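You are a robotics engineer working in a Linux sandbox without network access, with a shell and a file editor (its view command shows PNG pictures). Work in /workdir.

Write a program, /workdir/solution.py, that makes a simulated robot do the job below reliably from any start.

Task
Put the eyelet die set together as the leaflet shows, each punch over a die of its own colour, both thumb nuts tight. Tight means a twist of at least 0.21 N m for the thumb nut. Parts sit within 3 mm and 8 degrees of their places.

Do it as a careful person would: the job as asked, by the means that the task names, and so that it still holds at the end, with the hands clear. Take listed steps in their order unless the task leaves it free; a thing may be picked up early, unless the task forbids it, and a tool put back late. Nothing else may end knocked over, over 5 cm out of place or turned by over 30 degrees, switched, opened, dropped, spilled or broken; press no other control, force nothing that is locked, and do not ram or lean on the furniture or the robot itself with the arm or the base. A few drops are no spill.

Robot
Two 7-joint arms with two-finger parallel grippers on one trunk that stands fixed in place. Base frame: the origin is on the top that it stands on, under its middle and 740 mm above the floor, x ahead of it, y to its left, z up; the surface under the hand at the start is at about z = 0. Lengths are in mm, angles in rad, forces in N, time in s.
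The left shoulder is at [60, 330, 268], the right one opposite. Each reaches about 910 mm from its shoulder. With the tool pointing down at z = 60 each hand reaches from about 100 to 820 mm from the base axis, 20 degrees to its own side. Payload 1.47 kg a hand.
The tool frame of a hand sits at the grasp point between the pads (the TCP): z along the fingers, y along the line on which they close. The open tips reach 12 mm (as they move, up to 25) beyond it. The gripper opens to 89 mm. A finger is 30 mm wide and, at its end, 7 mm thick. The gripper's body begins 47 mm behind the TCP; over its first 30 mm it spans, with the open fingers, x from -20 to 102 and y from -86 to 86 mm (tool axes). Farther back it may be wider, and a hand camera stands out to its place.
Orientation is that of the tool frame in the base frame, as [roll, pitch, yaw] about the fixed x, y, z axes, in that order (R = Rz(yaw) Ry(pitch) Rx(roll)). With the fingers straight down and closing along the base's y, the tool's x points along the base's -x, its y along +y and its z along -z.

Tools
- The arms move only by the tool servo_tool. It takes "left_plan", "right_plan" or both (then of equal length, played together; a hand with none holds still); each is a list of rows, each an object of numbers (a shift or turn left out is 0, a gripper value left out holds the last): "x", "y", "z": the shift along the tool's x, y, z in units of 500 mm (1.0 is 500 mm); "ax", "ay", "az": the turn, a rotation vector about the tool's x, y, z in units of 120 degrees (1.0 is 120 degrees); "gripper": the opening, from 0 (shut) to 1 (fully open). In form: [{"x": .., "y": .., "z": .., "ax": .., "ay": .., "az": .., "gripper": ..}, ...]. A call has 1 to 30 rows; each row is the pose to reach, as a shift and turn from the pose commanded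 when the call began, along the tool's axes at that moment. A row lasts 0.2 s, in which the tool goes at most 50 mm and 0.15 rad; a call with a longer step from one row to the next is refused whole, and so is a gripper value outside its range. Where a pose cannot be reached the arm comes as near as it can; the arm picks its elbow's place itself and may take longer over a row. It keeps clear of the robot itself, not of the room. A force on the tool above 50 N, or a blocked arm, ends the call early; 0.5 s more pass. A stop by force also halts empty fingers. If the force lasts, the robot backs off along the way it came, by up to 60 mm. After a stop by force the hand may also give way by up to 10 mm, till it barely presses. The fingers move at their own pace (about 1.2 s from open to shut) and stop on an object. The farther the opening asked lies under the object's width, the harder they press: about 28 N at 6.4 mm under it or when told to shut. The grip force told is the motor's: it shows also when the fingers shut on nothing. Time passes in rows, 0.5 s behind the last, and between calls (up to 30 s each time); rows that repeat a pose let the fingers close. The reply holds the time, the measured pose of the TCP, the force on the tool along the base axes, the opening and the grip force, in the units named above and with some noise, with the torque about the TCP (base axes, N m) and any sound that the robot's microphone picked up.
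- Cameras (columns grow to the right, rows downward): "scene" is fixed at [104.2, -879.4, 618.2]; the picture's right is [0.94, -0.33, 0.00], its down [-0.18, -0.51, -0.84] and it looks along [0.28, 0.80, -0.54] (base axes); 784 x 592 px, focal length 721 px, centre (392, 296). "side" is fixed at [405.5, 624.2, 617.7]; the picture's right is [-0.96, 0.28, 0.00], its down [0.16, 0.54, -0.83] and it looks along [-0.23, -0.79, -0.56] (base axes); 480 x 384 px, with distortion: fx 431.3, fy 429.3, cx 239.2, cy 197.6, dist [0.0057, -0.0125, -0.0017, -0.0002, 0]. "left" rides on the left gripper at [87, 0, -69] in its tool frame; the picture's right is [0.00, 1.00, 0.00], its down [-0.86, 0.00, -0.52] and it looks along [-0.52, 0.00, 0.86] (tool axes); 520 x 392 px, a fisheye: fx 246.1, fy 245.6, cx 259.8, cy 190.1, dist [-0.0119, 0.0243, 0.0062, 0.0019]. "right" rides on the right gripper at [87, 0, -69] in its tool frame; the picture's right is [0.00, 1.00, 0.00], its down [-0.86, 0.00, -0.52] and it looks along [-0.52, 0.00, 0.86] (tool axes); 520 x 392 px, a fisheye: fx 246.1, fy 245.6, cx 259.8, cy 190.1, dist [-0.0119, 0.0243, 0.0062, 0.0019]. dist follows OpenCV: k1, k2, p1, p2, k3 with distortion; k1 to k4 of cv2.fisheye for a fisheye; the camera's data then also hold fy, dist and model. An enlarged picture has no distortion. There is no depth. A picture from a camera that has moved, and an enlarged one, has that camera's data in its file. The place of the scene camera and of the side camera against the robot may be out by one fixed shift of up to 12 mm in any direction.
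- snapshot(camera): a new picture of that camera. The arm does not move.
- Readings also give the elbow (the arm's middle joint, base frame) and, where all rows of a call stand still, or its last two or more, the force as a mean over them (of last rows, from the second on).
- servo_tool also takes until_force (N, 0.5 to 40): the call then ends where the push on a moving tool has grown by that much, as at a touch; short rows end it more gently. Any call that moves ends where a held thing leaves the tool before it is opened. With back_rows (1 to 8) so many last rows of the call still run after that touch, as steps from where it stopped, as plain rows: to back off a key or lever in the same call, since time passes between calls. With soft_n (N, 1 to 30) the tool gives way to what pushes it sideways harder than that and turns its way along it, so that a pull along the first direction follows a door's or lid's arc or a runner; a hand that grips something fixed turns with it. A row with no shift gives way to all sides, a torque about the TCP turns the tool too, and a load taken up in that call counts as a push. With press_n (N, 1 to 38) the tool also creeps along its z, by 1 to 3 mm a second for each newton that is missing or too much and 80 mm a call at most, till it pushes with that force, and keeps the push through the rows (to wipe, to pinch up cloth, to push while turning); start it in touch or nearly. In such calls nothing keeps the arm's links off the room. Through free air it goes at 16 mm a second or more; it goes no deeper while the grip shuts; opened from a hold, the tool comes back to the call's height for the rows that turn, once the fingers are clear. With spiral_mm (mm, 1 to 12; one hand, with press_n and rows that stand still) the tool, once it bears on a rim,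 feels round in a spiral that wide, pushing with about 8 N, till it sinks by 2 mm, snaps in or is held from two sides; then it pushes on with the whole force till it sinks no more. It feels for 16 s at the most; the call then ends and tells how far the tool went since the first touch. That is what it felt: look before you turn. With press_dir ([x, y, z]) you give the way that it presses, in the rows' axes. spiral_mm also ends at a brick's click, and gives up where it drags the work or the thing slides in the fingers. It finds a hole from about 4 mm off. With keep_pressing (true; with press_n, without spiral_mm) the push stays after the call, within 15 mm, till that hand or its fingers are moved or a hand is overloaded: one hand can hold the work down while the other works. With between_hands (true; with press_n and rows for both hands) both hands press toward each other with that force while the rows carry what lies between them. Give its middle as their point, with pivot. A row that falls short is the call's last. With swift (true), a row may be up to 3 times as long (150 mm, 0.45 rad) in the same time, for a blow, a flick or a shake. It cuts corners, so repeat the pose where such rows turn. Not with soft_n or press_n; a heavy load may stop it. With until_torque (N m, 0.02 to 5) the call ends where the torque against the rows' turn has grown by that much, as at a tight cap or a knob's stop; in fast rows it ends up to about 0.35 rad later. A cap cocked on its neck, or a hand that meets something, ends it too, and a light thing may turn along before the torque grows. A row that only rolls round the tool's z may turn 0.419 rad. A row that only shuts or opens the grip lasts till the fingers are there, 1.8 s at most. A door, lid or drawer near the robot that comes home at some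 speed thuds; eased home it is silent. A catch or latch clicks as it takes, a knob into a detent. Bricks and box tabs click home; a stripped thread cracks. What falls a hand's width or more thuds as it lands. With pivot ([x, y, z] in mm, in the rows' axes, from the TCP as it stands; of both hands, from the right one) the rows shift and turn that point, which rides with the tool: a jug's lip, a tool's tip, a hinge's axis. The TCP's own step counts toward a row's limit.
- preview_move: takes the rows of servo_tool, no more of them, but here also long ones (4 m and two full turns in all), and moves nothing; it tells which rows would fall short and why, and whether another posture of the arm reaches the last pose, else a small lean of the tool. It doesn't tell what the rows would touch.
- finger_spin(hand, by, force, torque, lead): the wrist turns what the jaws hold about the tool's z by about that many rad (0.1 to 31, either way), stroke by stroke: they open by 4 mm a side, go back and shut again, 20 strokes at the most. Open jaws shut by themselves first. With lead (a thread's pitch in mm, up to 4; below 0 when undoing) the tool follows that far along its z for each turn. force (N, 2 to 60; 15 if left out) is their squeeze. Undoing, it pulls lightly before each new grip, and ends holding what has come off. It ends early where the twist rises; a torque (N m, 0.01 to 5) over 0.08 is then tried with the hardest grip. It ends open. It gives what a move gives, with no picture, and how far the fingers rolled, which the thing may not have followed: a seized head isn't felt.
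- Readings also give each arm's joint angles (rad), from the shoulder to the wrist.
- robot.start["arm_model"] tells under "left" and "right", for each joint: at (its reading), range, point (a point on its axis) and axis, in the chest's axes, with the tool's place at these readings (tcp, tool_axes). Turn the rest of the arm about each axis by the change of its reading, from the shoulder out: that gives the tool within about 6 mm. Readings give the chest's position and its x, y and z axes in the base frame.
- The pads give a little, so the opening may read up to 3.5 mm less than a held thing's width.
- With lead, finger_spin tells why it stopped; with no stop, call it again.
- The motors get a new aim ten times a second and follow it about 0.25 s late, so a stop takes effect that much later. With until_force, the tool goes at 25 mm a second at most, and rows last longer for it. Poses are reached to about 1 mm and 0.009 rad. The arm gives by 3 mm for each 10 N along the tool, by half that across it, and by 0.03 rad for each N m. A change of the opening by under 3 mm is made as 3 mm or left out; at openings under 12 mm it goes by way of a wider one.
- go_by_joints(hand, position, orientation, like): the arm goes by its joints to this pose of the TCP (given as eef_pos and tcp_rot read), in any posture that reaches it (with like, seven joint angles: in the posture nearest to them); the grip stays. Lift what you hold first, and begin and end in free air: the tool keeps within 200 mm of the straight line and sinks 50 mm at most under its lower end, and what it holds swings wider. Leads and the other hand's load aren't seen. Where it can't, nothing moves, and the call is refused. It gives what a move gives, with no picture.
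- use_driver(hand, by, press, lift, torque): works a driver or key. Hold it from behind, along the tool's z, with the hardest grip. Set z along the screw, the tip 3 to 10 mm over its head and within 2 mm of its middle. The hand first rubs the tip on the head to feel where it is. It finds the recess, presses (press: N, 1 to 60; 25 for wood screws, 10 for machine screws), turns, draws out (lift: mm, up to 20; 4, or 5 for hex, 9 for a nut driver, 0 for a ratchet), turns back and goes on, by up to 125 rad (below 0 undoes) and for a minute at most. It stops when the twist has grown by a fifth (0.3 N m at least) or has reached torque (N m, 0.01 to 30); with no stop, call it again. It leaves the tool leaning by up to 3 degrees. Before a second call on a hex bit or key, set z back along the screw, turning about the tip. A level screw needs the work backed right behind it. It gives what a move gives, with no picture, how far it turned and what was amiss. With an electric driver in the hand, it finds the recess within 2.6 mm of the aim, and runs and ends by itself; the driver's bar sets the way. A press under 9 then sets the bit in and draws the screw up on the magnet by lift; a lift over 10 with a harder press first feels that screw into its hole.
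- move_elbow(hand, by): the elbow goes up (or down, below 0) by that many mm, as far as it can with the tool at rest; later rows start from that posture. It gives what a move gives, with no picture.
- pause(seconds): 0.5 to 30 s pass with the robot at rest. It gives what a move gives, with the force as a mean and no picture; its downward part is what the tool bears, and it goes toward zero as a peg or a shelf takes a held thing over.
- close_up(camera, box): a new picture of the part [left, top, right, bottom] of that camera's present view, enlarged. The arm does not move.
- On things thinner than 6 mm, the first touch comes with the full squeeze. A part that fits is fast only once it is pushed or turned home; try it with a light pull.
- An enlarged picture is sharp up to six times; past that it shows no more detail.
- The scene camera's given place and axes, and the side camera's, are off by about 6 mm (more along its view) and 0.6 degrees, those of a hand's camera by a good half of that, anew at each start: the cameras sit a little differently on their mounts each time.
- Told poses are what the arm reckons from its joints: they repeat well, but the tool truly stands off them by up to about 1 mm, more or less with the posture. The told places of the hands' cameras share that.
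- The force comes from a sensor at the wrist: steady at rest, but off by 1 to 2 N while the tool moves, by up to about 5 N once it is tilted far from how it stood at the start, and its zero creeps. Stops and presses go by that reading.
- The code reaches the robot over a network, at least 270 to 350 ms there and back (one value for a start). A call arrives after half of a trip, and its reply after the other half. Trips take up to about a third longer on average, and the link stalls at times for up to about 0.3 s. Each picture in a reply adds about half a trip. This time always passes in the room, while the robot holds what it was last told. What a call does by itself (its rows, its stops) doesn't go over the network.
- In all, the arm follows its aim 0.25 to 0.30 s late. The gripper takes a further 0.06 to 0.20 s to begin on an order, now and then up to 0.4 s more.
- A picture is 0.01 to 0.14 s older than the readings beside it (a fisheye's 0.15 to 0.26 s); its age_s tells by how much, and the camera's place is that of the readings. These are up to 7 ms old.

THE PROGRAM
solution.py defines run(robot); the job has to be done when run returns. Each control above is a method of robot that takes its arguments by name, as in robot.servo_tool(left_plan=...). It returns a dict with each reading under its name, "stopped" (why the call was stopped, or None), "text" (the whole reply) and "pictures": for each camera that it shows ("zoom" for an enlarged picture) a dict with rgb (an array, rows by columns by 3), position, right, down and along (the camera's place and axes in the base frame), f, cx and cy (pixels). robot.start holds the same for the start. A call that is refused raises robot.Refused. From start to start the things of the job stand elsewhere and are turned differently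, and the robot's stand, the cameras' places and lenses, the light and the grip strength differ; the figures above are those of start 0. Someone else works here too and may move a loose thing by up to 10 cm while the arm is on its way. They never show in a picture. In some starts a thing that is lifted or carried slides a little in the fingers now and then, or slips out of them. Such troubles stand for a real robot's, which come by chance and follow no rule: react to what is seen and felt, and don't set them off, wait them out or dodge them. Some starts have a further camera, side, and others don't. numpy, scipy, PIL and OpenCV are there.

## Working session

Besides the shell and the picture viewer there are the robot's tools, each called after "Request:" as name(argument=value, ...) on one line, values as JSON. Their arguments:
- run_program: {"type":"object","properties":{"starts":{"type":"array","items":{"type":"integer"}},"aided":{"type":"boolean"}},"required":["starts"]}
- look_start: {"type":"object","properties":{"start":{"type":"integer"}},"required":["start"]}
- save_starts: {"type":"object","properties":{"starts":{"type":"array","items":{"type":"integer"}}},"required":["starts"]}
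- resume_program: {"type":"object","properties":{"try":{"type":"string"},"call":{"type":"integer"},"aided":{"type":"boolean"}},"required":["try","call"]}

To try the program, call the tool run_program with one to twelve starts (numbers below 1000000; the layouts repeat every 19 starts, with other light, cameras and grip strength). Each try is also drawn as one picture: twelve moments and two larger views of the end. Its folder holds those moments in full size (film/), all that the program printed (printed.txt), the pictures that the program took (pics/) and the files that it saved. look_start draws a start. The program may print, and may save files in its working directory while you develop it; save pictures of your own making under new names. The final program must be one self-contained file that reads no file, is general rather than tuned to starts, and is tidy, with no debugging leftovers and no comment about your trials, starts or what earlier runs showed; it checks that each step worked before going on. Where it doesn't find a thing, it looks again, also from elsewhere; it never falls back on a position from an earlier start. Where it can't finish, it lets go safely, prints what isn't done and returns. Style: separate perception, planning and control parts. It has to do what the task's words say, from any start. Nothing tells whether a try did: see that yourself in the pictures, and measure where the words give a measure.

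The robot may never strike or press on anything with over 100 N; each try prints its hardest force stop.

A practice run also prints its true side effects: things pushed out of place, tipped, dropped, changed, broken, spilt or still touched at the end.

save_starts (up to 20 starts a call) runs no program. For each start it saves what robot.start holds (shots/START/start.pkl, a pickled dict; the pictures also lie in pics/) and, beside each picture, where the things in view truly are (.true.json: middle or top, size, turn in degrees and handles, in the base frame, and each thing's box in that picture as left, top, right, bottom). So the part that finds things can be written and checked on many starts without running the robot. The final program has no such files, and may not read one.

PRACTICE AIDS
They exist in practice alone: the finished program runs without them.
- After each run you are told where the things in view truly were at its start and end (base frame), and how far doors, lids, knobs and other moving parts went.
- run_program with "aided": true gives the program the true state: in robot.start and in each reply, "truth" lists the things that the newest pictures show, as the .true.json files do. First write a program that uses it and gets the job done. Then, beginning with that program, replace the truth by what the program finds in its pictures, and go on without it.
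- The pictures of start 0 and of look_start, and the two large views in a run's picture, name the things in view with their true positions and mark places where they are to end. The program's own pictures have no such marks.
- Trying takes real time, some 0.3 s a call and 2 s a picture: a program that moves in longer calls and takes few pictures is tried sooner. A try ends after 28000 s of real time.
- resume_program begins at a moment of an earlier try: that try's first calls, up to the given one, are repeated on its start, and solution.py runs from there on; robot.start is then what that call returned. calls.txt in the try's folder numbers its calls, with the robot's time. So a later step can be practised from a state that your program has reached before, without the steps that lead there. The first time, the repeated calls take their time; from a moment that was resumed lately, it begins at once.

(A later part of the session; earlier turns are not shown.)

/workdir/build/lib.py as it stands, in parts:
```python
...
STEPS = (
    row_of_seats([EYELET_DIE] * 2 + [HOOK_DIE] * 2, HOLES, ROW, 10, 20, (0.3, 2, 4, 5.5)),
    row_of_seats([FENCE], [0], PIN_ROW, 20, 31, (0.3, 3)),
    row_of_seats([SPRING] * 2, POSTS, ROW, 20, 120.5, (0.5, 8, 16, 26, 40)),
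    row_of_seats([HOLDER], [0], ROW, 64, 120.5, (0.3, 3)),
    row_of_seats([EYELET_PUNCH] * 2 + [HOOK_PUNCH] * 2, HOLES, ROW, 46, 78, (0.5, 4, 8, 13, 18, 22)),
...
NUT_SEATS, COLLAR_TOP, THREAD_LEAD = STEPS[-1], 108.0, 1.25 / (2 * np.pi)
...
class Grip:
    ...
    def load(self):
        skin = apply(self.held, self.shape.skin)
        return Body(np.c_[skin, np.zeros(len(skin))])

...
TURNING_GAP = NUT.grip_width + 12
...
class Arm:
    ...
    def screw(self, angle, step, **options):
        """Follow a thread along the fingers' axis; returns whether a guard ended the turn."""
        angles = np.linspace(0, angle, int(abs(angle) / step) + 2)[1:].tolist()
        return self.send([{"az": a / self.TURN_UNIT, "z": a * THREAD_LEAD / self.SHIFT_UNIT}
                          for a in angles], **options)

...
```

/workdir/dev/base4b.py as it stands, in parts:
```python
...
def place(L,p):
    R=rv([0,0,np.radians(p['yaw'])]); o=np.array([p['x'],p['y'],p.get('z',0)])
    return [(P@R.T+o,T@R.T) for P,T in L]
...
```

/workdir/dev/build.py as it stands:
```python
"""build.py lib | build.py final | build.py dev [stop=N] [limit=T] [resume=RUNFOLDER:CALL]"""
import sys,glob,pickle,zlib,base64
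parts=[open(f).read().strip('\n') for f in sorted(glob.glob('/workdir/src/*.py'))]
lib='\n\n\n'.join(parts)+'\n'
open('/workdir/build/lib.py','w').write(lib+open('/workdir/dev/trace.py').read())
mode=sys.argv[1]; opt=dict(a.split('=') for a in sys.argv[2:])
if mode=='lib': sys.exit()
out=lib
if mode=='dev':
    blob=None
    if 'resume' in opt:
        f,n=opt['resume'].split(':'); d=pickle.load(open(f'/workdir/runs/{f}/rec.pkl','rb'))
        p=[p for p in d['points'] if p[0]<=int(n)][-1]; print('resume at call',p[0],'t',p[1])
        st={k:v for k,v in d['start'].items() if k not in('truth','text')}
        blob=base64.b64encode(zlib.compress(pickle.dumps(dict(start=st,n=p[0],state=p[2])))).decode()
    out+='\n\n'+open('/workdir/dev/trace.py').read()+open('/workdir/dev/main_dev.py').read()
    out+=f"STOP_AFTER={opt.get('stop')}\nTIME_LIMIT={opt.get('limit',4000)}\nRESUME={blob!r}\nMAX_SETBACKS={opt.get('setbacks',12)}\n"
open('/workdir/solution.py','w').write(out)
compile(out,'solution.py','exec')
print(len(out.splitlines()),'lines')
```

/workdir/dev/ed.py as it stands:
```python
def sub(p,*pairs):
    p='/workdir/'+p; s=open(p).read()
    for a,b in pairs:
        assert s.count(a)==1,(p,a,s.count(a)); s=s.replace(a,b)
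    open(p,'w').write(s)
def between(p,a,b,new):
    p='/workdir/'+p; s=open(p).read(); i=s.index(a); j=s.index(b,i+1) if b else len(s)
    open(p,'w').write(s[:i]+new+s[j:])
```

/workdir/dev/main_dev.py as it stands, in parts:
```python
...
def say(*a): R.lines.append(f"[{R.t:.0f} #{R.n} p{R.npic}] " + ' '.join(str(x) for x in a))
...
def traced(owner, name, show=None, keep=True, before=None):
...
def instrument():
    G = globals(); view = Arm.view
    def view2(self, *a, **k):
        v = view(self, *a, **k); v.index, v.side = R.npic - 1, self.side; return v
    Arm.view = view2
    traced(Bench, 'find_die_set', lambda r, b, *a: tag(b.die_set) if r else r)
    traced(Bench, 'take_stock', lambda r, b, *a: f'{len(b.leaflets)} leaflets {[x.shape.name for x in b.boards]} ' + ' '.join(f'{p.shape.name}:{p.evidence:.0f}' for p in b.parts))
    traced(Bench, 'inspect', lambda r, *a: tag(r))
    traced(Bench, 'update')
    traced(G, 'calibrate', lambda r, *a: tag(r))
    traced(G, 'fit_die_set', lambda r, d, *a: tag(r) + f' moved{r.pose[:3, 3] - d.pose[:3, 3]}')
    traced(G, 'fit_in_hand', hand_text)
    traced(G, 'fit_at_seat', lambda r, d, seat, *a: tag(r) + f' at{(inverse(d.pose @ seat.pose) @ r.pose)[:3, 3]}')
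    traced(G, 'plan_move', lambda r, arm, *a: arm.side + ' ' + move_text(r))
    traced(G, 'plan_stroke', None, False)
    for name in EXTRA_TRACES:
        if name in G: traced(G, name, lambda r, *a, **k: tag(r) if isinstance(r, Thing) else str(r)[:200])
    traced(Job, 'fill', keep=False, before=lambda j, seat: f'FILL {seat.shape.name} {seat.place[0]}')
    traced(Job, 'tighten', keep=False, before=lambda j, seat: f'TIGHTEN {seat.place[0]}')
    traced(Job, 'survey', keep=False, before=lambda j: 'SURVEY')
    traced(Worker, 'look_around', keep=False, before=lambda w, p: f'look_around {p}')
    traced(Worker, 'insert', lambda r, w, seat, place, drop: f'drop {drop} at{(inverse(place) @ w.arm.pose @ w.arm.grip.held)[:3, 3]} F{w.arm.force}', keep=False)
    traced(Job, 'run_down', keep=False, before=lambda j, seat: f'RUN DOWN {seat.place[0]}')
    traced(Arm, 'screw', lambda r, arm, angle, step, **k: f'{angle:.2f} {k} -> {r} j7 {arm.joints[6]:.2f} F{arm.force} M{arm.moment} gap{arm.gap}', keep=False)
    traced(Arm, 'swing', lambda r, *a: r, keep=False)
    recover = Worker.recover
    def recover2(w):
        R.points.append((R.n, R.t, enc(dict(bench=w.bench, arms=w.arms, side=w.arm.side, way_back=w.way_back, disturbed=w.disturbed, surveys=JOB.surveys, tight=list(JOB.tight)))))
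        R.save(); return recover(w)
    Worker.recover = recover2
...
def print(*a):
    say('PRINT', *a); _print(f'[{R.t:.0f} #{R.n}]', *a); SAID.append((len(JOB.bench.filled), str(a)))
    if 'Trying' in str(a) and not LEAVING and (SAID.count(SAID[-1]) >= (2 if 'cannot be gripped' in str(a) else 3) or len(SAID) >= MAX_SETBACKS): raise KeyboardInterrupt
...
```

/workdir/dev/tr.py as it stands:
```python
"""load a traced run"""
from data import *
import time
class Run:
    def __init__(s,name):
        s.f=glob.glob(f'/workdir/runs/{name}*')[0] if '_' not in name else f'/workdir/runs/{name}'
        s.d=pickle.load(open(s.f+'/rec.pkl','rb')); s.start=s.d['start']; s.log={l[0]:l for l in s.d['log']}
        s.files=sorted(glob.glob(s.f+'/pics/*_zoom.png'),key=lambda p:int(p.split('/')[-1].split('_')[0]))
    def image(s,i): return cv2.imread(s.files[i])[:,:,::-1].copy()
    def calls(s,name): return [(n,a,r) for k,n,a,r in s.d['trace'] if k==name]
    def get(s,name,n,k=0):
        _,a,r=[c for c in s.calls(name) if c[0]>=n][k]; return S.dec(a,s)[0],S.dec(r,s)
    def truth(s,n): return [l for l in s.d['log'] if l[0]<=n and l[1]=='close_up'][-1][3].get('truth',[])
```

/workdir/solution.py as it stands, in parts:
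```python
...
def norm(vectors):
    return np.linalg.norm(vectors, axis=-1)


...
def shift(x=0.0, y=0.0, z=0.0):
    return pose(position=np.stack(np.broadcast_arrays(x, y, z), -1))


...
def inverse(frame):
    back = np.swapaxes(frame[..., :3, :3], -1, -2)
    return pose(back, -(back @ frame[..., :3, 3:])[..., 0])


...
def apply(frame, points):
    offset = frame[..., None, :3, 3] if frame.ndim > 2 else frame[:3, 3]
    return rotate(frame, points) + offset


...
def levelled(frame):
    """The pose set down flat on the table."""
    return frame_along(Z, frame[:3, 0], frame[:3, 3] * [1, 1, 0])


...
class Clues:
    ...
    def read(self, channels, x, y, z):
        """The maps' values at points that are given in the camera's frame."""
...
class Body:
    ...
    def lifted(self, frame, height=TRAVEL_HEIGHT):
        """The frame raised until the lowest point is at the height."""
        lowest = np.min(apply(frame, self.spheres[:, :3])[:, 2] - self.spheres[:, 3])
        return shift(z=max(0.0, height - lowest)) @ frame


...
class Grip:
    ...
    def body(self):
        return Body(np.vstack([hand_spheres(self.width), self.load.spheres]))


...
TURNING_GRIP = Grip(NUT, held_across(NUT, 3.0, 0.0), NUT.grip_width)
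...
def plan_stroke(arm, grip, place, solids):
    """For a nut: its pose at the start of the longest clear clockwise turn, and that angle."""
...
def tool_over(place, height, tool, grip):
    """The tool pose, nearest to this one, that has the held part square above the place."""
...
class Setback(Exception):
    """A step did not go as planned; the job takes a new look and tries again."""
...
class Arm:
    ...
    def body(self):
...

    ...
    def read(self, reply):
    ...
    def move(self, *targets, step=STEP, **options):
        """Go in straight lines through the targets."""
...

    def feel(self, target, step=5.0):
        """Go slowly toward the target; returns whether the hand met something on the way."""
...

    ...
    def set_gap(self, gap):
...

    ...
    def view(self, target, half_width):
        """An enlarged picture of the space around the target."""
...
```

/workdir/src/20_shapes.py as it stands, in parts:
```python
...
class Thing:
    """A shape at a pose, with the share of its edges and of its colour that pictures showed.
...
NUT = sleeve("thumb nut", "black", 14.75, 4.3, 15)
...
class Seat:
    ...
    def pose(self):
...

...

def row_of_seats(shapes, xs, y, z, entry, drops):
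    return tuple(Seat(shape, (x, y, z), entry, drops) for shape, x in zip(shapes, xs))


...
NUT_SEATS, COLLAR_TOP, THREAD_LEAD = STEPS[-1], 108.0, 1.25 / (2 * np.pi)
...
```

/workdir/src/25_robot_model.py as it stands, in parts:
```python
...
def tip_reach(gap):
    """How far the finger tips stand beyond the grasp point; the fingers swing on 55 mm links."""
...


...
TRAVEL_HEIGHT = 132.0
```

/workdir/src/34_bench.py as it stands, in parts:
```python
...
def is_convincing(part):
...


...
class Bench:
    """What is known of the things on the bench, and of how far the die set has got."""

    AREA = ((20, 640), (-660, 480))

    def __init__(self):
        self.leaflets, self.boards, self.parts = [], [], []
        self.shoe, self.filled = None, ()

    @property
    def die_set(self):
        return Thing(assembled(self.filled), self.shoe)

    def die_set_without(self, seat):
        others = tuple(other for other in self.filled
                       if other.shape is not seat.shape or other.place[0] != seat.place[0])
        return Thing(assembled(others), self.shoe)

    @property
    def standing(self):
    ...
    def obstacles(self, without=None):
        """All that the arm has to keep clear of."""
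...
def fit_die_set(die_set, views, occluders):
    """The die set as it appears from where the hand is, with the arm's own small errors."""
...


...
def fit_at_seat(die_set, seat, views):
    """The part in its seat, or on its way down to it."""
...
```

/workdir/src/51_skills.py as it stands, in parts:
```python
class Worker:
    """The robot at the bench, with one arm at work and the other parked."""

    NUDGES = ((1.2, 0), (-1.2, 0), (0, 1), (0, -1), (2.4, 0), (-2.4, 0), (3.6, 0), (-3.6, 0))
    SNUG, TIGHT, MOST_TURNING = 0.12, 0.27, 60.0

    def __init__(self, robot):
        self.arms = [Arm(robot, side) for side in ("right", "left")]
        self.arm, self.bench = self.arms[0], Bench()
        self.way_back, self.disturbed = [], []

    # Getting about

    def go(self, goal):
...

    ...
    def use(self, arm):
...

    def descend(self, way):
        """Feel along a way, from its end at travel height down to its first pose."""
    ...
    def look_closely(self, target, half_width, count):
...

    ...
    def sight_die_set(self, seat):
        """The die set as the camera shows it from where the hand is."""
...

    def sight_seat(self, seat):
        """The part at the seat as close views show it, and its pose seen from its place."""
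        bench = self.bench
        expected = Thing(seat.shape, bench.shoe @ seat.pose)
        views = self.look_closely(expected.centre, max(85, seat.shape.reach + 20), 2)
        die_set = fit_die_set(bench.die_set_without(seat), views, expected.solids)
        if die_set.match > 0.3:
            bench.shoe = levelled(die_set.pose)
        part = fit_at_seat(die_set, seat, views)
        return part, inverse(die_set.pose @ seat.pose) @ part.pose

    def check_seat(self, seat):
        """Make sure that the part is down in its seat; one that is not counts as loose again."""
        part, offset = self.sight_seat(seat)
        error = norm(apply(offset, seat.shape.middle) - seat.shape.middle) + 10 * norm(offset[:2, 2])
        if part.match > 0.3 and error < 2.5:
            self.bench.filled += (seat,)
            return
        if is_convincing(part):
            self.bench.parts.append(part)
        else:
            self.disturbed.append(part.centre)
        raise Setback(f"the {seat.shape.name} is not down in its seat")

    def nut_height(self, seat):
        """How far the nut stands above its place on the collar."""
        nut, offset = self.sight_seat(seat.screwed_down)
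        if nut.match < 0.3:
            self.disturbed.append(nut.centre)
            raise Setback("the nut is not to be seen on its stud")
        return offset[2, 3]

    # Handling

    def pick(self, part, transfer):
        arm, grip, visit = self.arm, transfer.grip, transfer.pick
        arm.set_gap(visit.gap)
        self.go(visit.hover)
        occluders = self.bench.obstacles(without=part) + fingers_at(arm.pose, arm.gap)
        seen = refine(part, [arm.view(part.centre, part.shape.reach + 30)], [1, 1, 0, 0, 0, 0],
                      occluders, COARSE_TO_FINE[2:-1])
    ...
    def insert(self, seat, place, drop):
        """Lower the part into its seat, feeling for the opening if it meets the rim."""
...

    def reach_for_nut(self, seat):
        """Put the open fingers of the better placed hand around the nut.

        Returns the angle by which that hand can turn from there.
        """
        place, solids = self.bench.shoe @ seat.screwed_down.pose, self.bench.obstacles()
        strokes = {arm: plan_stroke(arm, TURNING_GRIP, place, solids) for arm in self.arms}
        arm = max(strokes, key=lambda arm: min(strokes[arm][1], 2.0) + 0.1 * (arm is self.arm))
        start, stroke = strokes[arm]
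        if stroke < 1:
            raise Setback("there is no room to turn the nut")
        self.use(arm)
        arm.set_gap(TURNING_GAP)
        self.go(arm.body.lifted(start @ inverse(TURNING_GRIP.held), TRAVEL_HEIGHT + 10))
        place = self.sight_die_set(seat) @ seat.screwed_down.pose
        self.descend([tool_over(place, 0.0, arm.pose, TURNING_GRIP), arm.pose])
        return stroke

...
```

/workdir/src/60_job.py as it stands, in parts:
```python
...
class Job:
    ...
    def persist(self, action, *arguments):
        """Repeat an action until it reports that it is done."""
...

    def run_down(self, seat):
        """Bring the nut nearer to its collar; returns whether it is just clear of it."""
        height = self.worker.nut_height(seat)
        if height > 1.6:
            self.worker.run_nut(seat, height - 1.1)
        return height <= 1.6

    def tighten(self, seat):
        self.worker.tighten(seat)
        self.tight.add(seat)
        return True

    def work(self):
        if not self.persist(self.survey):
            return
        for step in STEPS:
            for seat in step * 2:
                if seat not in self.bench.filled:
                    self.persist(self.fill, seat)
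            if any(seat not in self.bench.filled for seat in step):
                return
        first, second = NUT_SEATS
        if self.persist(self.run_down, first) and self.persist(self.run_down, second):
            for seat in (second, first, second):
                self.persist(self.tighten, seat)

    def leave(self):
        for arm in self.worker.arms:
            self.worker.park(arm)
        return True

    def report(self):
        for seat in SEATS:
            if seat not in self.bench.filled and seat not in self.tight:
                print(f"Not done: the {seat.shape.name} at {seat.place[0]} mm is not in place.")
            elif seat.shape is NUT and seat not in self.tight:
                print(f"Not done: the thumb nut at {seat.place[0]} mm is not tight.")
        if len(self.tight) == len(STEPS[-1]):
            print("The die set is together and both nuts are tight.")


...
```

```bash
cd /workdir; cat src/25_robot_model.py | head -40; cat > /tmp/e3.py <<'EOF'
import sys; sys.path.insert(0,'/workdir/dev')
from ed import *
between('src/51_skills.py','    def sight_seat(','    # Handling','''    def check_seat(self, seat):
        """Make sure that the part is down in its seat; one that is not counts as loose again."""
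        bench, middle = self.bench, seat.shape.middle
        expected = Thing(seat.shape, bench.shoe @ seat.pose)
        views = self.look_closely(expected.centre, max(85, seat.shape.reach + 20), 2)
        die_set = fit_die_set(bench.die_set, views, expected.solids)
        part = fit_at_seat(die_set, seat, views)
        error = inverse(die_set.pose @ seat.pose) @ part.pose
        if part.match > 0.3 and norm(apply(error, middle) - middle) + 10 * norm(error[:2, 2]) < 2.5:
            bench.shoe, bench.filled = levelled(die_set.pose), bench.filled + (seat,)
            return
        if is_convincing(part):
            bench.parts.append(part)
        else:
            self.disturbed.append(expected.centre)
        raise Setback(f"the {seat.shape.name} is not down in its seat")

''')
between('src/34_bench.py','    def die_set_without(','    @property\n    def standing','')
between('src/51_skills.py','    def reach_for_nut(',None,'''    # Turning the nuts

    def reach_for_nut(self, seat):
        """Bring the better placed hand over the nut.

        Returns its pose for turning the nut, and the angle by which it can turn from there.
        """
        down = shift(*seat.place[:2], COLLAR_TOP)
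        strokes = {arm: plan_stroke(arm, TURNING_GRIP, self.bench.shoe @ down,
                                    self.bench.obstacles()) for arm in self.arms}
        arm = max(strokes, key=lambda arm: min(strokes[arm][1], 2.0) + 0.1 * (arm is self.arm))
        start, stroke = strokes[arm]
        if stroke < 1:
            raise Setback("there is no room to turn the nut")
        self.use(arm)
        arm.set_gap(TURNING_GAP)
        self.go(arm.body.lifted(start @ inverse(TURNING_GRIP.held), TRAVEL_HEIGHT + 10))
        return tool_over(self.sight_die_set(seat) @ down, 0.0, arm.pose, TURNING_GRIP), stroke

    def feel_nut(self, tool):
        """Touch the nut's top with the finger tips; returns its height above its final place."""
        arm, gap = self.arm, 13.0
        level = (tool @ TURNING_GRIP.held)[2, 3] + NUT.height + tip_reach(gap) - tool[2, 3]
        above = shift(z=level + 11) @ tool
        arm.move(above, step=10)
        arm.set_gap(gap)
        touched = arm.feel(shift(z=level - 3) @ tool, step=2)
        height = arm.pose[2, 3] - tool[2, 3] - level
        arm.move(above, step=10)
        arm.set_gap(TURNING_GAP)
        if not touched:
            raise Setback("the nut is not on its stud")
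        return height

    def turn_nut(self, angle, step, torque):
        """One stroke and the way back; returns whether the torque ended it."""
        arm, start, wrist = self.arm, self.arm.pose, self.arm.joints[6]
        arm.set_gap(0)
        if abs(arm.gap - NUT.grip_width) > 3:
            arm.set_gap(TURNING_GAP)
            raise Setback("the fingers did not close on the nut")
        ended = arm.screw(angle, step, until_torque=torque)
        arm.set_gap(TURNING_GAP)
        arm.screw(-np.sign(angle) * abs(arm.joints[6] - wrist), 0.4)
        arm.move(start)
        return ended

    def run_nut(self, seat, clearance):
        """Run the nut down until it is only so far above its final place, or comes snug."""
        tool, stroke = self.reach_for_nut(seat)
        for _ in range(3):
            angle = (self.feel_nut(tool) - clearance) / THREAD_LEAD
            if angle < 2.5:
                return True
            self.descend([tool, self.arm.pose])
            count = int(angle / stroke) + 1
            if any(self.turn_nut(angle / count, 0.3, self.SNUG) for _ in range(count)):
                return True
        raise Setback("the nut does not go down")
''')
between('src/20_shapes.py','\n    @property\n    def screwed_down','\n\ndef row_of_seats','')
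between('src/60_job.py','    def run_down(','    def tighten(','')
sub('src/60_job.py',('''        if self.persist(self.run_down, first) and self.persist(self.run_down, second):
''','''        run_nut = self.worker.run_nut
        if self.persist(run_nut, first, 1.0) and self.persist(run_nut, second, -1.5):
'''))
sub('dev/main_dev.py',("traced(Job, 'run_down', keep=False, before=lambda j, seat: f'RUN DOWN {seat.place[0]}')","traced(Worker, 'run_nut', keep=False, before=lambda j, seat, c: f'RUN DOWN {seat.place[0]}')\n    traced(Worker, 'feel_nut', lambda r, w, *a: f'{r:.2f}', keep=False)"))
EOF
python3 /tmp/e3.py; sed -n '/^class Seat/,/^def row_of/p' src/20_shapes.py
cat > dev/exp_nut.py <<'EOF'
def _steps(arm, step, n, stop=0.33):
    z = arm.robot.pause(seconds=0.6)[arm.side + '_moment'][2]
    out = []
    for k in range(n):
        arm.screw(step, 0.4); a = arm.moment[2]
        if k % 3 == 2: out.append(f'{a - M0:.2f}/{arm.robot.pause(seconds=1.0)[arm.side + "_moment"][2] - M0:.2f}')
        else: out.append(f'{a - M0:.2f}')
        if a - M0 > stop: break
    say('STEPS', step, f'after grip {z - M0:.2f}:', ' '.join(out), 'gap', arm.gap)
_visits = []
def _tighten(self, seat):
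    global M0
    tool, stroke = self.reach_for_nut(seat); arm = self.arm; _visits.append(seat)
    say('collars', [(t['centre'], t['tilt']) for t in R.newest if t['name'] in ('nylon collar', 'striker plate')])
    self.feel_nut(tool)
    self.descend([tool, arm.pose])
    M0 = arm.robot.pause(seconds=1.0)[arm.side + '_moment'][2]; say('M0', M0)
    def probe(step, n, stop=0.33):
        start, w = arm.pose, arm.joints[6]
        arm.set_gap(0); _steps(arm, step, n, stop); arm.set_gap(TURNING_GAP)
        arm.screw(-abs(arm.joints[6] - w), 0.4); arm.move(start)
    k = len(_visits)
    if k == 1:
        probe(0.03, 9, 0.2)
        for _ in range(5):
            if self.turn_nut(1.4, 0.05, 0.27): break
        probe(0.02, 9, 0.3)
    elif k == 2:
        probe(0.03, 9, 0.2)
        start = arm.pose
        arm.screw(min(stroke / 2, 2.0), 0.4)
        r = arm.robot.finger_spin(hand=arm.side, by=6.0, force=28, torque=0.27, lead=1.25); arm.read(r)
        say('SPIN', r['stopped'], [l for l in r['text'].splitlines() if not l.startswith(('left', 'right', 'chest'))], arm.joints[6], arm.gap)
        arm.set_gap(TURNING_GAP); arm.move(start)
        probe(0.02, 9, 0.3)
    else:
        probe(0.02, 24, 0.45)
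        self.feel_nut(tool)
        arm.view(self.bench.die_set.centre, 100)
        say('collars', [(t['centre'], t['tilt']) for t in R.newest if t['name'] in ('nylon collar', 'striker plate')])
Worker.tighten = _tighten
EOF
python3 dev/build.py dev resume=029_start17:623; cat dev/exp_nut.py >> solution.py; python3 -m pyflakes solution.py 2>&1 | head
```

```text
CAMERA = shift(87, 0, -69) @ turn(Y, -0.543) @ turn(Z, np.pi / 2)
FULL_GAP = 88.0
PAD_HALF_WIDTH, PAD_LENGTH = 16.0, 41.0


def tip_reach(gap):
    """How far the finger tips stand beyond the grasp point; the fingers swing on 55 mm links."""
    return np.sqrt(55.0 ** 2 - (gap / 2 - 9) ** 2) - 30


def finger_solids(gap):
    tip, face = tip_reach(gap), gap / 2
    solids = []
    for side in (-1, 1):
        pad, back = np.sort(side * (face + np.array([[0, 6.5], [6.5, 17]])))
        solids.append(box((-PAD_HALF_WIDTH, PAD_HALF_WIDTH), pad, (tip - PAD_LENGTH, tip)))
        solids.append(box((-9, 9), back, (tip - 55, tip - 8)))
    return solids


def hand_spheres(gap):
    """Rows of x, y, z and radius that cover the gripper and its camera in the tool frame."""
    tip, face = tip_reach(gap), gap / 2
    joint = np.array([0, face + 10.5, tip - 47.5])
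    knuckle = [0, np.interp(gap, [0, 27, 45, 88], [47, 61, 68, 81]),
               np.interp(gap, [0, 27, 45, 88], [-45, -51, -56, -75])]
    inner_link = np.linspace(joint, [0, 15, -60], 3)[:, None] + np.outer([-9, 0, 9], X)
    mirrored = [
        (grid([-16, -8, 0, 8, 16], [face, face + 6.5], [tip]), 0.0),
        (grid(np.linspace(-13, 13, 5), [face + 3.25], tip - np.r_[3.25, 10, 18, 27, 37]), 3.25),
        (grid([-4, 4], [face + 9.5], tip - np.arange(12, 45, 8)), 4.5),
        (inner_link.reshape(-1, 3), 7.0),
        (np.linspace(joint, knuckle, 4)[1:], 8.5),
        (np.linspace(knuckle, [0, 45, -92], 3)[1:], 10.0),
        (grid([-11, 3, 17], [8, 25, 42], [-59]), 12.5),
        (grid([1], [0.1, 24], [-84, -108]), 32.0),
        (grid([0], [16], [-132, -156]), 38.0),
        (grid([-48], [9], [-91, -103, -115]), 12.0),
        (np.array([[81, 7, -80], [95, 7, -75], [105, 7, -90], [91, 7, -97]]), 9.0),
    ]
class Seat:
    """Where a part belongs, in the shoe's frame.

    Its foot meets the hole or the post at the entry height.  It may be let go from any of the
    drops above its place, the first being the best.
    """

    shape: Shape
    place: tuple
    entry: float
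    drops: tuple

    @property
    def pose(self):
        return shift(*self.place)

    @property
    def depth(self):
        return self.entry - self.place[2]


def row_of_seats(shapes, xs, y, z, entry, drops):
resume at call 623 t 1259.5
2624 lines
python3.13: No module named pyflakes
```

Request:
resume_program(try="029_start17", call=623, aided=true)

```text
start 17: the program ran to its end; ended at 1707 s after 252 calls; force stops 0; side effects: none; picture: runs/030_start17/film.png
truly, at the start (base frame, mm): die shoe middle [328.0, -103.0, 60.0], turned -84.0 degrees; eyelet die middle [499.0, 117.0, 13.0], turned -139.0 degrees; eyelet punch middle [440.0, -135.0, 7.0], turned -180.0 degrees; eyelet die middle [197.0, -17.0, 13.0], turned 172.0 degrees; eyelet punch middle [456.0, 268.0, 7.0], turned -44.0 degrees; hook die middle [416.0, -9.0, 11.0], turned 55.0 degrees; hook punch middle [207.0, -99.0, 22.0], turned -36.0 degrees; hook die middle [190.0, 206.0, 11.0], turned 41.0 degrees; hook punch middle [228.0, -220.0, 22.0], turned -155.0 degrees; die spring middle [166.0, 102.0, 22.0], turned -92.0 degrees; nylon collar middle [130.0, -21.0, 5.0], turned -148.0 degrees; die spring middle [380.0, 152.0, 31.0], turned 173.0 degrees; nylon collar middle [423.0, -75.0, 5.0], turned 179.0 degrees; punch holder middle [396.0, -303.0, 28.0], turned 175.0 degrees; striker plate middle [390.0, -377.0, 25.0], turned 175.0 degrees; edge fence middle [385.0, -438.0, 29.0], turned 175.0 degrees
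truly, at the end (base frame, mm): die shoe middle [328.0, -103.0, 60.0], turned -84.0 degrees; eyelet die middle [324.0, -91.0, 23.0], turned -79.0 degrees; eyelet punch middle [322.0, -64.0, 68.0], turned -119.0 degrees; eyelet die middle [321.0, -64.0, 23.0], turned -169.0 degrees; eyelet punch middle [324.0, -90.0, 68.0], turned -111.0 degrees; hook die middle [327.0, -117.0, 21.0], turned -3.0 degrees; hook punch middle [327.0, -116.0, 68.0], turned 96.0 degrees; hook die middle [329.0, -142.0, 21.0], turned 161.0 degrees; hook punch middle [330.0, -142.0, 68.0], turned 101.0 degrees; die spring middle [333.0, -178.0, 42.0], turned -129.0 degrees; nylon collar middle [334.0, -178.0, 103.0], turned 91.0 degrees; die spring middle [317.0, -28.0, 42.0], turned 153.0 degrees; nylon collar middle [318.0, -28.0, 103.0], turned -164.0 degrees; punch holder middle [325.0, -103.0, 71.0], turned -84.0 degrees; striker plate middle [326.0, -103.0, 94.0], turned -84.0 degrees; edge fence middle [360.0, -100.0, 28.0], turned -84.0 degrees
filled 17 tight 2 t 1707.1 calls 875 cpu 8 real 772
```

```bash
cd /workdir; grep -v "swing\|plan_move\|screw 0.0[23] \|screw -" runs/030_start17/log.txt | cut -c1-420
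```

```text
[1260 #623 p0] RUN DOWN -75
[1270 #627 p1]   fit_die_set die shoe[ 327.5 -103.4   65.2] tilt0.1 m0.66 t0.46 e519 | d[-0.52 -0.38  0.74] tilt0 dyaw-0.13 moved[-0.58  0.32  0.49] 
[1276 #630 p1]    stop: stopped in row 6 (right hand): the force on the tool changed by as much as was asked; the  [318.1 -28.5 154.8] F [0.0, -0.5, 1.2] M [0.08, -0.02, -0.01] gap 13.2 []
[1278 #632 p1]   feel_nut 6.46 
[1286 #635 p1]   screw 4.58 {'until_torque': 0.12} -> False j7 2.18 F[-0.4 -0.3  0.8] M[ 0.06 -0.04 -0.01] gap29.7 
[1297 #640 p1]   screw 4.58 {'until_torque': 0.12} -> False j7 2.20 F[-3.5  1.1  1. ] M[ 0.16 -0.01  0.02] gap29.7 
[1309 #645 p1]   screw 4.58 {'until_torque': 0.12} -> False j7 2.20 F[ 0.  -0.2  0.9] M[ 0.1  -0.08 -0.04] gap28.7 
[1322 #650 p1]   screw 4.58 {'until_torque': 0.12} -> False j7 2.20 F[-3.7 -1.6  1.8] M[0.07 0.01 0.  ] gap29.7 
[1333 #655 p1]   screw 4.58 {'until_torque': 0.12} -> False j7 2.20 F[-3.5 -1.9  1.2] M[0.1  0.16 0.  ] gap30.0 
[1344 #660 p1]   screw 4.58 {'until_torque': 0.12} -> False j7 2.22 F[-2.   0.6  1. ] M[0.18 0.14 0.01] gap29.0 
[1355 #666 p1]    stop: stopped in row 8 (right hand): the force on the tool changed by as much as was asked; the  [317.4 -29.4 149.4] F [-0.6, -0.9, 1.8] M [0.08, 0.01, -0.01] gap 13.2 []
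[1358 #668 p1]   feel_nut 1.06 
[1358 #668 p1] RUN DOWN 75
[1361 #671 p2]   fit_die_set die shoe[ 328.  -103.4   64.5] tilt0.1 m0.66 t0.49 e549 | d[ 0.   -0.39 -0.03] tilt0 dyaw-0.13 moved[ 0.64  0.07 -0.28] 
[1367 #674 p2]    stop: stopped in row 6 (right hand): the force on the tool changed by as much as was asked; the  [ 333.3 -177.7  154.4] F [-0.7, -0.6, 1.9] M [0.05, 0.0, -0.01] gap 13.2 []
[1369 #676 p2]   feel_nut 6.72 
[1376 #679 p2]   screw 4.59 {'until_torque': 0.12} -> False j7 1.82 F[-0.9  3.   1. ] M[ 0.14 -0.03  0.01] gap29.7 
[1388 #684 p2]   screw 4.59 {'until_torque': 0.12} -> False j7 1.82 F[ 2.3 -0.4  3.7] M[0.08 0.06 0.  ] gap29.0 
[1399 #689 p2]   screw 4.59 {'until_torque': 0.12} -> False j7 1.81 F[2.7 0.6 0.9] M[0.08 0.03 0.01] gap29.0 
[1411 #694 p2]   screw 4.59 {'until_torque': 0.12} -> False j7 1.82 F[ 3.3 -2.2  1. ] M[ 0.07  0.   -0.01] gap29.7 
[1422 #699 p2]   screw 4.59 {'until_torque': 0.12} -> False j7 1.83 F[ 2.  -5.6  1.4] M[0.01 0.   0.01] gap30.0 
[1435 #704 p2]   screw 4.59 {'until_torque': 0.12} -> False j7 1.85 F[ 3.  -2.2  1.4] M[0.08 0.05 0.02] gap29.0 
[1446 #709 p2]   screw 4.59 {'until_torque': 0.12} -> False j7 1.85 F[2.8 0.  1.3] M[0.07 0.   0.04] gap29.0 
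[1456 #714 p2]    stop: stopped in row 6 (right hand): the torque grew by the amount asked; the commanded pose is  [ 333.1 -177.9  136.7] F [1.0, -1.3, 1.3] M [0.08, 0.01, -0.11] gap 28.7 []
[1456 #714 p2]   screw 4.59 {'until_torque': 0.12} -> True j7 -1.19 F[ 1.  -1.3  1.3] M[ 0.08  0.01 -0.11] gap28.7 
[1461 #718 p2] TIGHTEN 75
[1463 #721 p3]   fit_die_set die shoe[ 327.8 -103.    64.9] tilt0.1 m0.63 t0.48 e439 | d[-0.22 -0.    0.4 ] tilt0 dyaw-0.33 moved[-0.36  0.33  0.16] 
[1463 #721 p3] collars [([333.0, -178.0, 103.0], 0), ([317.0, -29.0, 104.0], 0), ([325.0, -103.0, 94.0], 1)]
[1470 #724 p3]    stop: stopped in row 8 (right hand): the force on the tool changed by as much as was asked; the  [ 333.8 -177.7  147.8] F [-0.5, -0.8, 2.1] M [0.12, -0.05, 0.0] gap 13.2 []
[1473 #726 p3]   feel_nut -0.37 
[1476 #728 p3] M0 0.0
[1494 #742 p3] STEPS 0.03 after grip -0.01: 0.11 0.11 0.12/0.11 0.12 0.10 0.02/-0.02 0.01 0.11 0.18/0.05 gap 29.0
[1502 #747 p3]    stop: stopped in row 9 (right hand): the torque grew by the amount asked; the commanded pose is  [ 332.6 -178.2  136.2] F [0.2, -0.9, 1.3] M [0.08, -0.06, -0.11] gap 29.0 []
[1502 #747 p3]   screw 1.40 {'until_torque': 0.27} -> True j7 -2.05 F[ 0.2 -0.9  1.3] M[ 0.08 -0.06 -0.11] gap29.0 
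[1523 #764 p3] STEPS 0.02 after grip -0.04: 0.16 0.26 0.25/0.12 0.20 0.20 0.21/0.12 0.19 0.20 0.19/0.12 gap 30.0
[1528 #768 p3] TIGHTEN -75
[1533 #772 p4]   fit_die_set die shoe[ 327.8 -103.1   64.9] tilt0.2 m0.72 t0.46 e628 | d[-0.18 -0.14  0.4 ] tilt0 dyaw-0.07 moved[-0.05 -0.15  0.15] 
[1533 #772 p4] collars [([334.0, -178.0, 103.0], 0), ([317.0, -29.0, 104.0], 0), ([326.0, -103.0, 94.0], 1)]
[1540 #775 p4]    stop: stopped in row 8 (right hand): the force on the tool changed by as much as was asked; the  [317.9 -28.5 149.2] F [-0.5, -1.1, 1.5] M [0.15, -0.04, -0.01] gap 13.2 []
[1542 #777 p4]   feel_nut 1.18 
[1546 #779 p4] M0 0.01
[1563 #793 p4] STEPS 0.03 after grip 0.03: 0.04 0.03 0.03/-0.01 0.00 0.04 0.02/0.01 0.02 0.00 0.03/0.01 gap 29.0
[1569 #797 p4]   screw 2.00 {} -> False j7 -0.38 F[-0.3 -1.1  0.9] M[ 0.16 -0.04 -0.01] gap41.6 
[1590 #798 p4] SPIN None ['t: 1590.5', 'fingers rolled: 6.004', 'strokes: 3'] 2.442 44.6
[1614 #814 p4] STEPS 0.02 after grip -0.04: -0.04 0.01 0.04/-0.04 -0.02 -0.03 -0.02/-0.02 -0.01 0.02 0.01/0.03 gap 30.0
[1621 #821 p4] TIGHTEN 75
[1636 #826 p5]   fit_die_set die shoe[ 328.2 -103.3   64.5] tilt0.1 m0.67 t0.50 e582 | d[ 0.24 -0.26 -0.03] tilt0 dyaw-0.17 moved[ 0.41 -0.1  -0.28] 
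[1636 #826 p5] collars [([334.0, -178.0, 103.0], 0), ([318.0, -29.0, 103.0], 0), ([326.0, -103.0, 94.0], 0)]
[1642 #829 p5]    stop: stopped in row 7 (right hand): the force on the tool changed by as much as was asked; the  [ 333.8 -177.8  147.7] F [-0.8, -0.9, 1.6] M [0.14, -0.12, -0.01] gap 13.2 []
[1645 #831 p5]   feel_nut -0.02 
[1649 #833 p5] M0 -0.01
[1686 #864 p5] STEPS 0.02 after grip 0.08: 0.31 0.29 0.29/0.18 0.28 0.21 0.23/0.07 0.23 0.15 0.19/0.04 0.13 0.16 0.12/0.04 0.13 0.09 0.04/-0.10 0.02 0.13 0.21/0.21 0.26 0.30 0.33/0.26 0.46 gap 29.0
[1695 #870 p5]    stop: stopped in row 8 (right hand): the force on the tool changed by as much as was asked; the  [ 334.1 -177.6  147.8] F [-0.6, -1.0, 1.3] M [0.15, -0.09, -0.01] gap 13.2 []
[1698 #872 p5]   feel_nut 0.08 
[1698 #873 p6] collars [([334.0, -178.0, 103.0], 0), ([318.0, -28.0, 103.0], 0), ([326.0, -103.0, 94.0], 0)]
```

```bash
cd /workdir/dev; python3 -c "
from tr import *
for name,side in (('029_start13','left'),('029_start17','right'),('030_start17','right')):
    r=Run(name)
    for n,l in r.log.items():
        if l[1]=='servo_tool' and 'until_torque' in l[2] and l[3]['stopped']:
            p=l[2][side+'_plan']; prev=r.log[n-1][3]; row=int(l[3]['stopped'].split('row ')[1].split()[0])
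            print(name,n,'rows',len(p),'row',row,'cmd %.3f'%(p[row-1]['az']*2*np.pi/3),'dj7 %.3f'%(l[3][side+'_joint angles'][6]-prev[side+'_joint angles'][6]),'Mz before',prev[side+'_moment'][2],'after',l[3][side+'_moment'][2],'gap',prev[side+'_finger_gap'],l[3][side+'_finger_gap'],prev[side+'_finger_force'],'dt %.1f'%(l[3]['t']-prev['t']))
print(l[3].keys()); print(r.log[747][3]['stopped']); print(r.log[798][3]['text'][-300:])
"
```

```text
029_start13 720 rows 16 row 16 cmd 4.712 dj7 -4.697 Mz before 0.01 after 0.05 gap 28.8 28.8 28.0 dt 5.7
029_start13 725 rows 28 row 12 cmd 0.600 dj7 -0.509 Mz before 0.01 after 0.07 gap 28.8 29.3 28.0 dt 5.2
029_start13 733 rows 16 row 3 cmd 0.884 dj7 -0.290 Mz before 0.01 after 0.0 gap 29.3 28.8 27.7 dt 1.3
029_start13 758 rows 28 row 3 cmd 0.150 dj7 -0.053 Mz before -0.03 after -0.1 gap 29.5 29.5 27.6 dt 1.5
029_start13 766 rows 16 row 2 cmd 0.589 dj7 -0.005 Mz before 0.02 after 0.02 gap 29.3 29.3 27.5 dt 1.2
029_start13 771 rows 28 row 2 cmd 0.100 dj7 -0.014 Mz before 0.0 after -0.01 gap 29.3 29.3 27.8 dt 1.4
029_start17 665 rows 16 row 16 cmd 4.712 dj7 4.670 Mz before 0.0 after -0.04 gap 30.0 30.0 27.9 dt 6.7
029_start17 670 rows 28 row 12 cmd 0.600 dj7 0.544 Mz before -0.01 after 0.04 gap 30.0 28.7 27.8 dt 5.4
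029_start17 678 rows 16 row 5 cmd 1.473 dj7 1.066 Mz before -0.01 after -0.05 gap 29.7 29.7 27.3 dt 2.6
029_start17 698 rows 28 row 28 cmd 1.400 dj7 1.243 Mz before -0.03 after -0.07 gap 29.7 28.7 28.8 dt 9.2
029_start17 706 rows 16 row 2 cmd 0.589 dj7 0.014 Mz before -0.03 after -0.08 gap 29.0 28.7 27.9 dt 1.0
029_start17 711 rows 28 row 3 cmd 0.150 dj7 0.033 Mz before -0.05 after -0.22 gap 29.0 28.7 27.6 dt 1.1
030_start17 714 rows 16 row 6 cmd 1.721 dj7 1.155 Mz before 0.01 after -0.11 gap 29.7 28.7 27.9 dt 1.9
030_start17 747 rows 28 row 9 cmd 0.450 dj7 0.325 Mz before 0.03 after -0.11 gap 30.0 29.0 27.8 dt 2.9
dict_keys(['stopped', 'text', 't', 'left_eef_pos', 'left_tcp_rot', 'left_ft_force', 'left_moment', 'left_finger_gap', 'left_finger_force', 'left_joint angles', 'left_elbow', 'right_eef_pos', 'right_tcp_rot', 'right_ft_force', 'right_moment', 'right_finger_gap', 'right_finger_force', 'right_joint angles', 'right_elbow', "right joints allow a turn about the tool's z of", 'chest position', 'chest axes', 'truth', 'pictures'])
stopped in row 9 (right hand): the torque grew by the amount asked; the commanded pose is now the measured one
, -0.07, -0.01]
right_finger_gap: 44.6
right_finger_force: 0.0
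right_joint angles: [0.497, -0.113, 0.363, 2.45, 0.056, 0.801, 2.442]
right_elbow: [65.0, -306.1, 565.2]
chest position: [-0.1, -0.1, 268.0]
chest axes: [[1.0, 0.0, 0.0], [0.0, 1.0, 0.0], [0.0, 0.0, 1.0]]
fingers rolled: 6.004
strokes: 3
```

```bash
cd /workdir; cat > /tmp/e4.py <<'EOF'
import sys; sys.path.insert(0,'/workdir/dev')
from ed import *
between('src/51_skills.py','    def turn_nut(',None,'''    @contextlib.contextmanager
    def holding_nut(self):
        """Grip the nut for one stroke, and turn the open hand back after it."""
        arm, start, wrist = self.arm, self.arm.pose, self.arm.joints[6]
        try:
            arm.set_gap(0)
            if abs(arm.gap - NUT.grip_width) > 3:
                raise Setback("the fingers did not close on the nut")
            yield
        finally:
            arm.set_gap(TURNING_GAP)
        arm.screw(-abs(arm.joints[6] - wrist), 0.4)
        arm.move(start)

    def run_nut(self, seat, clearance):
        """Run the nut down until it is only so far above its final place, or comes snug."""
        tool, stroke = self.reach_for_nut(seat)
        for _ in range(3):
            angle = (self.feel_nut(tool) - clearance) / THREAD_LEAD
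            if angle < 2.5:
                return True
            self.descend([tool, self.arm.pose])
            count = int(angle / stroke) + 1
            for _ in range(count):
                with self.holding_nut():
                    if self.arm.screw(angle / count, 0.3, until_torque=self.SNUG):
                        return True
        raise Setback("the nut does not go down")

    def tighten(self, seat):
        """Turn the nut on in small steps until the wrist shows that it stands the twist."""
        tool, _ = self.reach_for_nut(seat)
        arm = self.arm
        self.descend([tool, arm.pose])
        for twist in self.TWISTS:
            untwisted = arm.moment[2]
            with self.holding_nut():
                for _ in range(18):
                    arm.screw(0.055, 0.3)
                    if arm.moment[2] - untwisted > twist:
                        return True
        raise Setback("the nut does not come tight")
''')
sub('src/51_skills.py',("    SNUG, TIGHT, MOST_TURNING = 0.12, 0.27, 60.0","    SNUG, TWISTS = 0.12, (0.29, 0.28, 0.28, 0.27, 0.27, 0.26, 0.25, 0.24)"))
between('src/60_job.py','    def tighten(','    def leave(','''    def fasten(self):
        """Bring the nuts down evenly, so that the plate does not tip, and tighten them by turns."""
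        first, second = NUT_SEATS
        for seat, clearance in ((first, 1.0), (second, -1.5), (first, -1.5)):
            if not self.persist(self.worker.run_nut, seat, clearance):
                return
        for seat in (first, second, first):
            self.tight.discard(seat)
            if self.persist(self.worker.tighten, seat):
                self.tight.add(seat)

    def work(self):
        if not self.persist(self.survey):
            return
        for step in STEPS:
            for seat in step * 2:
                if seat not in self.bench.filled:
                    self.persist(self.fill, seat)
            if any(seat not in self.bench.filled for seat in step):
                return
        self.fasten()

''')
sub('src/60_job.py',("if seat not in self.bench.filled and seat not in self.tight:","if seat not in self.bench.filled:"),
("if len(self.tight) == len(STEPS[-1]):","if len(self.tight) == len(NUT_SEATS):"))
sub('dev/main_dev.py',("traced(Job, 'tighten',","traced(Worker, 'tighten',"))
EOF
python3 /tmp/e4.py; cd dev; python3 -c "
from tr import *
for f in sorted(glob.glob('/workdir/runs/02[3-9]*/rec.pkl')):
    d=pickle.load(open(f,'rb')); v=[]
    for l in d['log']:
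        r=l[3] if len(l)>3 else l[2]
        if isinstance(r,dict):
            v+=[r[k] for k in ('left_finger_force','right_finger_force') if k in r and r[k]>10]
    if v: print(f.split('/')[-2],len(v),np.percentile(v,[10,50,90]))
"
```

```text
025_start4 147 [18.4 18.8 22.9]
026_start0 27 [27.46 28.   28.24]
026_start18 283 [20.5 20.9 21.3]
026_start2 467 [27.5 27.9 28.3]
026_start9 61 [21.1 25.7 26.3]
028_start18 43 [20.42 20.9  21.2 ]
029_start13 223 [27.4 27.9 28.2]
029_start17 182 [27.5 27.9 28.3]
```

```bash
cd /workdir; python3 - <<'EOF'
import sys; sys.path.insert(0,'/workdir/dev')
from ed import *
sub('src/51_skills.py',("(0.29, 0.28, 0.28, 0.27, 0.27, 0.26, 0.25, 0.24)","(0.29, 0.27, 0.26, 0.25, 0.24, 0.24, 0.23, 0.23)"))
sub('dev/main_dev.py',("traced(Arm, 'screw', lambda r, arm, angle, step, **k: f'{angle:.2f} {k} -> {r} j7 {arm.joints[6]:.2f} F{arm.force} M{arm.moment} gap{arm.gap}', keep=False)",
"traced(Arm, 'screw', lambda r, arm, angle, step, **k: f'{angle:.2f} {r} j7 {arm.joints[6]:.2f} Mz {arm.moment[2]} gap{arm.gap}', keep=False)"))
EOF
python3 dev/build.py dev resume=029_start17:623
cat > dev/lg.sh <<'EOF'
#!/bin/bash
# lg.sh RUN [from] [to]: the log, with the nut steps on one line
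grep -v "  swing\|screw -" /workdir/runs/$1/log.txt | awk -F'[# ]' -v a=${2:-0} -v b=${3:-99999} '$3>=a && $3<=b' | awk '/screw 0.0[56]/{printf "%s ", $11; s=1; next} {if(s)print ""; s=0; print}' | cut -c1-${W:-200}
EOF
chmod +x dev/lg.sh
```

```text
resume at call 623 t 1259.5
2643 lines
```

Request:
resume_program(try="029_start17", call=623, aided=true)

```text
start 17: the program ran to its end; ended at 1578 s after 176 calls; force stops 0; side effects: none; picture: runs/031_start17/film.png
truly, at the start (base frame, mm): die shoe middle [328.0, -103.0, 60.0], turned -84.0 degrees; eyelet die middle [499.0, 117.0, 13.0], turned -139.0 degrees; eyelet punch middle [440.0, -135.0, 7.0], turned -180.0 degrees; eyelet die middle [197.0, -17.0, 13.0], turned 172.0 degrees; eyelet punch middle [456.0, 268.0, 7.0], turned -44.0 degrees; hook die middle [416.0, -9.0, 11.0], turned 55.0 degrees; hook punch middle [207.0, -99.0, 22.0], turned -36.0 degrees; hook die middle [190.0, 206.0, 11.0], turned 41.0 degrees; hook punch middle [228.0, -220.0, 22.0], turned -155.0 degrees; die spring middle [166.0, 102.0, 22.0], turned -92.0 degrees; nylon collar middle [130.0, -21.0, 5.0], turned -148.0 degrees; die spring middle [380.0, 152.0, 31.0], turned 173.0 degrees; nylon collar middle [423.0, -75.0, 5.0], turned 179.0 degrees; punch holder middle [396.0, -303.0, 28.0], turned 175.0 degrees; striker plate middle [390.0, -377.0, 25.0], turned 175.0 degrees; edge fence middle [385.0, -438.0, 29.0], turned 175.0 degrees
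truly, at the end (base frame, mm): die shoe middle [328.0, -103.0, 60.0], turned -84.0 degrees; eyelet die middle [324.0, -91.0, 23.0], turned -79.0 degrees; eyelet die middle [321.0, -64.0, 23.0], turned -169.0 degrees; hook die middle [327.0, -117.0, 21.0], turned -3.0 degrees; hook die middle [329.0, -142.0, 21.0], turned 161.0 degrees; die spring middle [333.0, -178.0, 42.0], turned -129.0 degrees; nylon collar middle [333.0, -178.0, 103.0], turned 91.0 degrees; die spring middle [317.0, -28.0, 42.0], turned 153.0 degrees; nylon collar middle [318.0, -28.0, 103.0], turned -164.0 degrees; punch holder middle [325.0, -103.0, 71.0], turned -84.0 degrees; striker plate middle [326.0, -103.0, 94.0], turned -84.0 degrees; edge fence middle [360.0, -100.0, 28.0], turned -84.0 degrees; thumb nut middle [333.0, -178.0, 115.0], turned -174.0 degrees; thumb nut middle [318.0, -29.0, 115.0], turned -125.0 degrees; press plate middle [433.0, 635.0, 18.0], turned -90.0 degrees; wooden block middle [433.0, 635.0, 7.0], turned -90.0 degrees
filled 17 tight 2 t 1577.5 calls 799 cpu 8 real 407
```

```bash
cd /workdir; dev/lg.sh 031_start17 | grep -v "screw 4"
```

```text
[1260 #623 p0] RUN DOWN -75
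[1270 #627 p1]   fit_die_set die shoe[ 327.6 -103.1   65. ] tilt0.1 m0.66 t0.46 e529 | d[-0.45 -0.07  0.48] tilt0 dyaw-0.05 moved[-0.58  0.68  0.23] 
[1276 #630 p1]    stop: stopped in row 5 (right hand): the force on the tool changed by as much as was asked; the  [317.7 -28.8 154.7] F [-0.2, -0.6, 1.3] M [0.09, -0.01, -0.01] gap 13.2 []
[1278 #632 p1]   feel_nut 6.57 
[1353 #666 p1]    stop: stopped in row 8 (right hand): the force on the tool changed by as much as was asked; the  [317.9 -28.5 149.2] F [-0.5, -0.7, 1.4] M [0.08, -0.01, -0.01] gap 13.5 []
[1356 #668 p1]   feel_nut 1.07 
[1356 #668 p1] RUN DOWN 75
[1358 #671 p2]   fit_die_set die shoe[ 327.5 -103.3   64.7] tilt0.1 m0.65 t0.50 e475 | d[-0.48 -0.26  0.2 ] tilt0 dyaw-0.21 moved[ 0.04 -0.19 -0.05] 
[1364 #674 p2]    stop: stopped in row 5 (right hand): the force on the tool changed by as much as was asked; the  [ 333.2 -177.3  154.6] F [-0.4, -0.5, 1.8] M [0.09, -0.02, -0.01] gap 13.2 []
[1367 #676 p2]   feel_nut 6.64 
[1454 #714 p2]    stop: stopped in row 6 (right hand): the torque grew by the amount asked; the commanded pose is  [ 333.6 -178.4  136.7] F [-0.9, -0.1, 1.3] M [0.08, -0.03, -0.17] gap 29.0 []
[1460 #718 p2] RUN DOWN -75
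[1464 #721 p3]   fit_die_set die shoe[ 327.7 -103.2   65. ] tilt0.1 m0.71 t0.48 e621 | d[-0.27 -0.19  0.5 ] tilt0 dyaw-0.11 moved[0.23 0.02 0.25] 
[1471 #724 p3]    stop: stopped in row 7 (right hand): the force on the tool changed by as much as was asked; the  [317.3 -28.5 149.1] F [-0.5, -1.2, 2.2] M [0.13, -0.02, 0.0] gap 13.2 []
[1474 #726 p3]   feel_nut 1.02 
[1490 #734 p3]    stop: stopped in row 2 (right hand): the torque grew by the amount asked; the commanded pose is  [317.4 -28.9 135.3] F [-1.0, -2.0, 2.1] M [0.13, -0.12, -0.09] gap 29.0 []
[1496 #738 p3] TIGHTEN -75
[1498 #741 p4]   fit_die_set die shoe[ 327.5 -102.9   64.8] tilt0.1 m0.67 t0.46 e540 | d[-0.48  0.13  0.34] tilt0 dyaw-0.07 moved[-0.27  0.37  0.09] 
gap30.0 gap30.0 gap30.0 gap30.0 gap30.0 gap30.0 gap30.0 gap30.0 gap30.0 gap30.0 gap30.0 gap30.0 gap30.0 gap30.0 gap30.0 gap30.0 gap30.0 gap30.0 gap30.0 gap29.7 gap29.7 gap29.0 gap28.7 gap28.7 gap28.7 
[1540 #777 p4] TIGHTEN 75
[1543 #780 p5]   fit_die_set die shoe[ 328.1 -103.3   64.2] tilt0.0 m0.66 t0.51 e561 | d[ 0.07 -0.3  -0.26] tilt0 dyaw-0.10 moved[ 0.6  -0.37 -0.51] 
gap29.0 
[1555 #787 p5] TIGHTEN -75
[1558 #790 p6]   fit_die_set die shoe[ 327.6 -103.7   64.8] tilt0.1 m0.70 t0.47 e591 | d[-0.36 -0.72  0.35] tilt0 dyaw-0.01 moved[-0.51 -0.56  0.1 ] 
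gap29.7 
```

```bash
cd /workdir; sed -i 's/printf "%s ", \$11/printf "%s ", $10/' dev/lg.sh; dev/lg.sh 031_start17 734 | grep -v fit_die
```

```text
[1490 #734 p3]    stop: stopped in row 2 (right hand): the torque grew by the amount asked; the commanded pose is  [317.4 -28.9 135.3] F [-1.0, -2.0, 2.1] M [0.13, -0.12, -0.09] gap 29.0 []
[1490 #734 p3]   screw 4.22 True j7 -2.00 Mz -0.09 gap29.0 
[1496 #738 p3] TIGHTEN -75
0.09 0.07 0.13 0.14 0.14 0.13 0.14 0.12 0.15 0.17 0.16 0.18 0.19 0.19 0.17 0.24 0.2 0.23 0.2 0.12 0.09 0.0 0.24 0.24 0.24 0.33 
[1540 #777 p4] TIGHTEN 75
0.42 
[1555 #787 p5] TIGHTEN -75
0.31 
```

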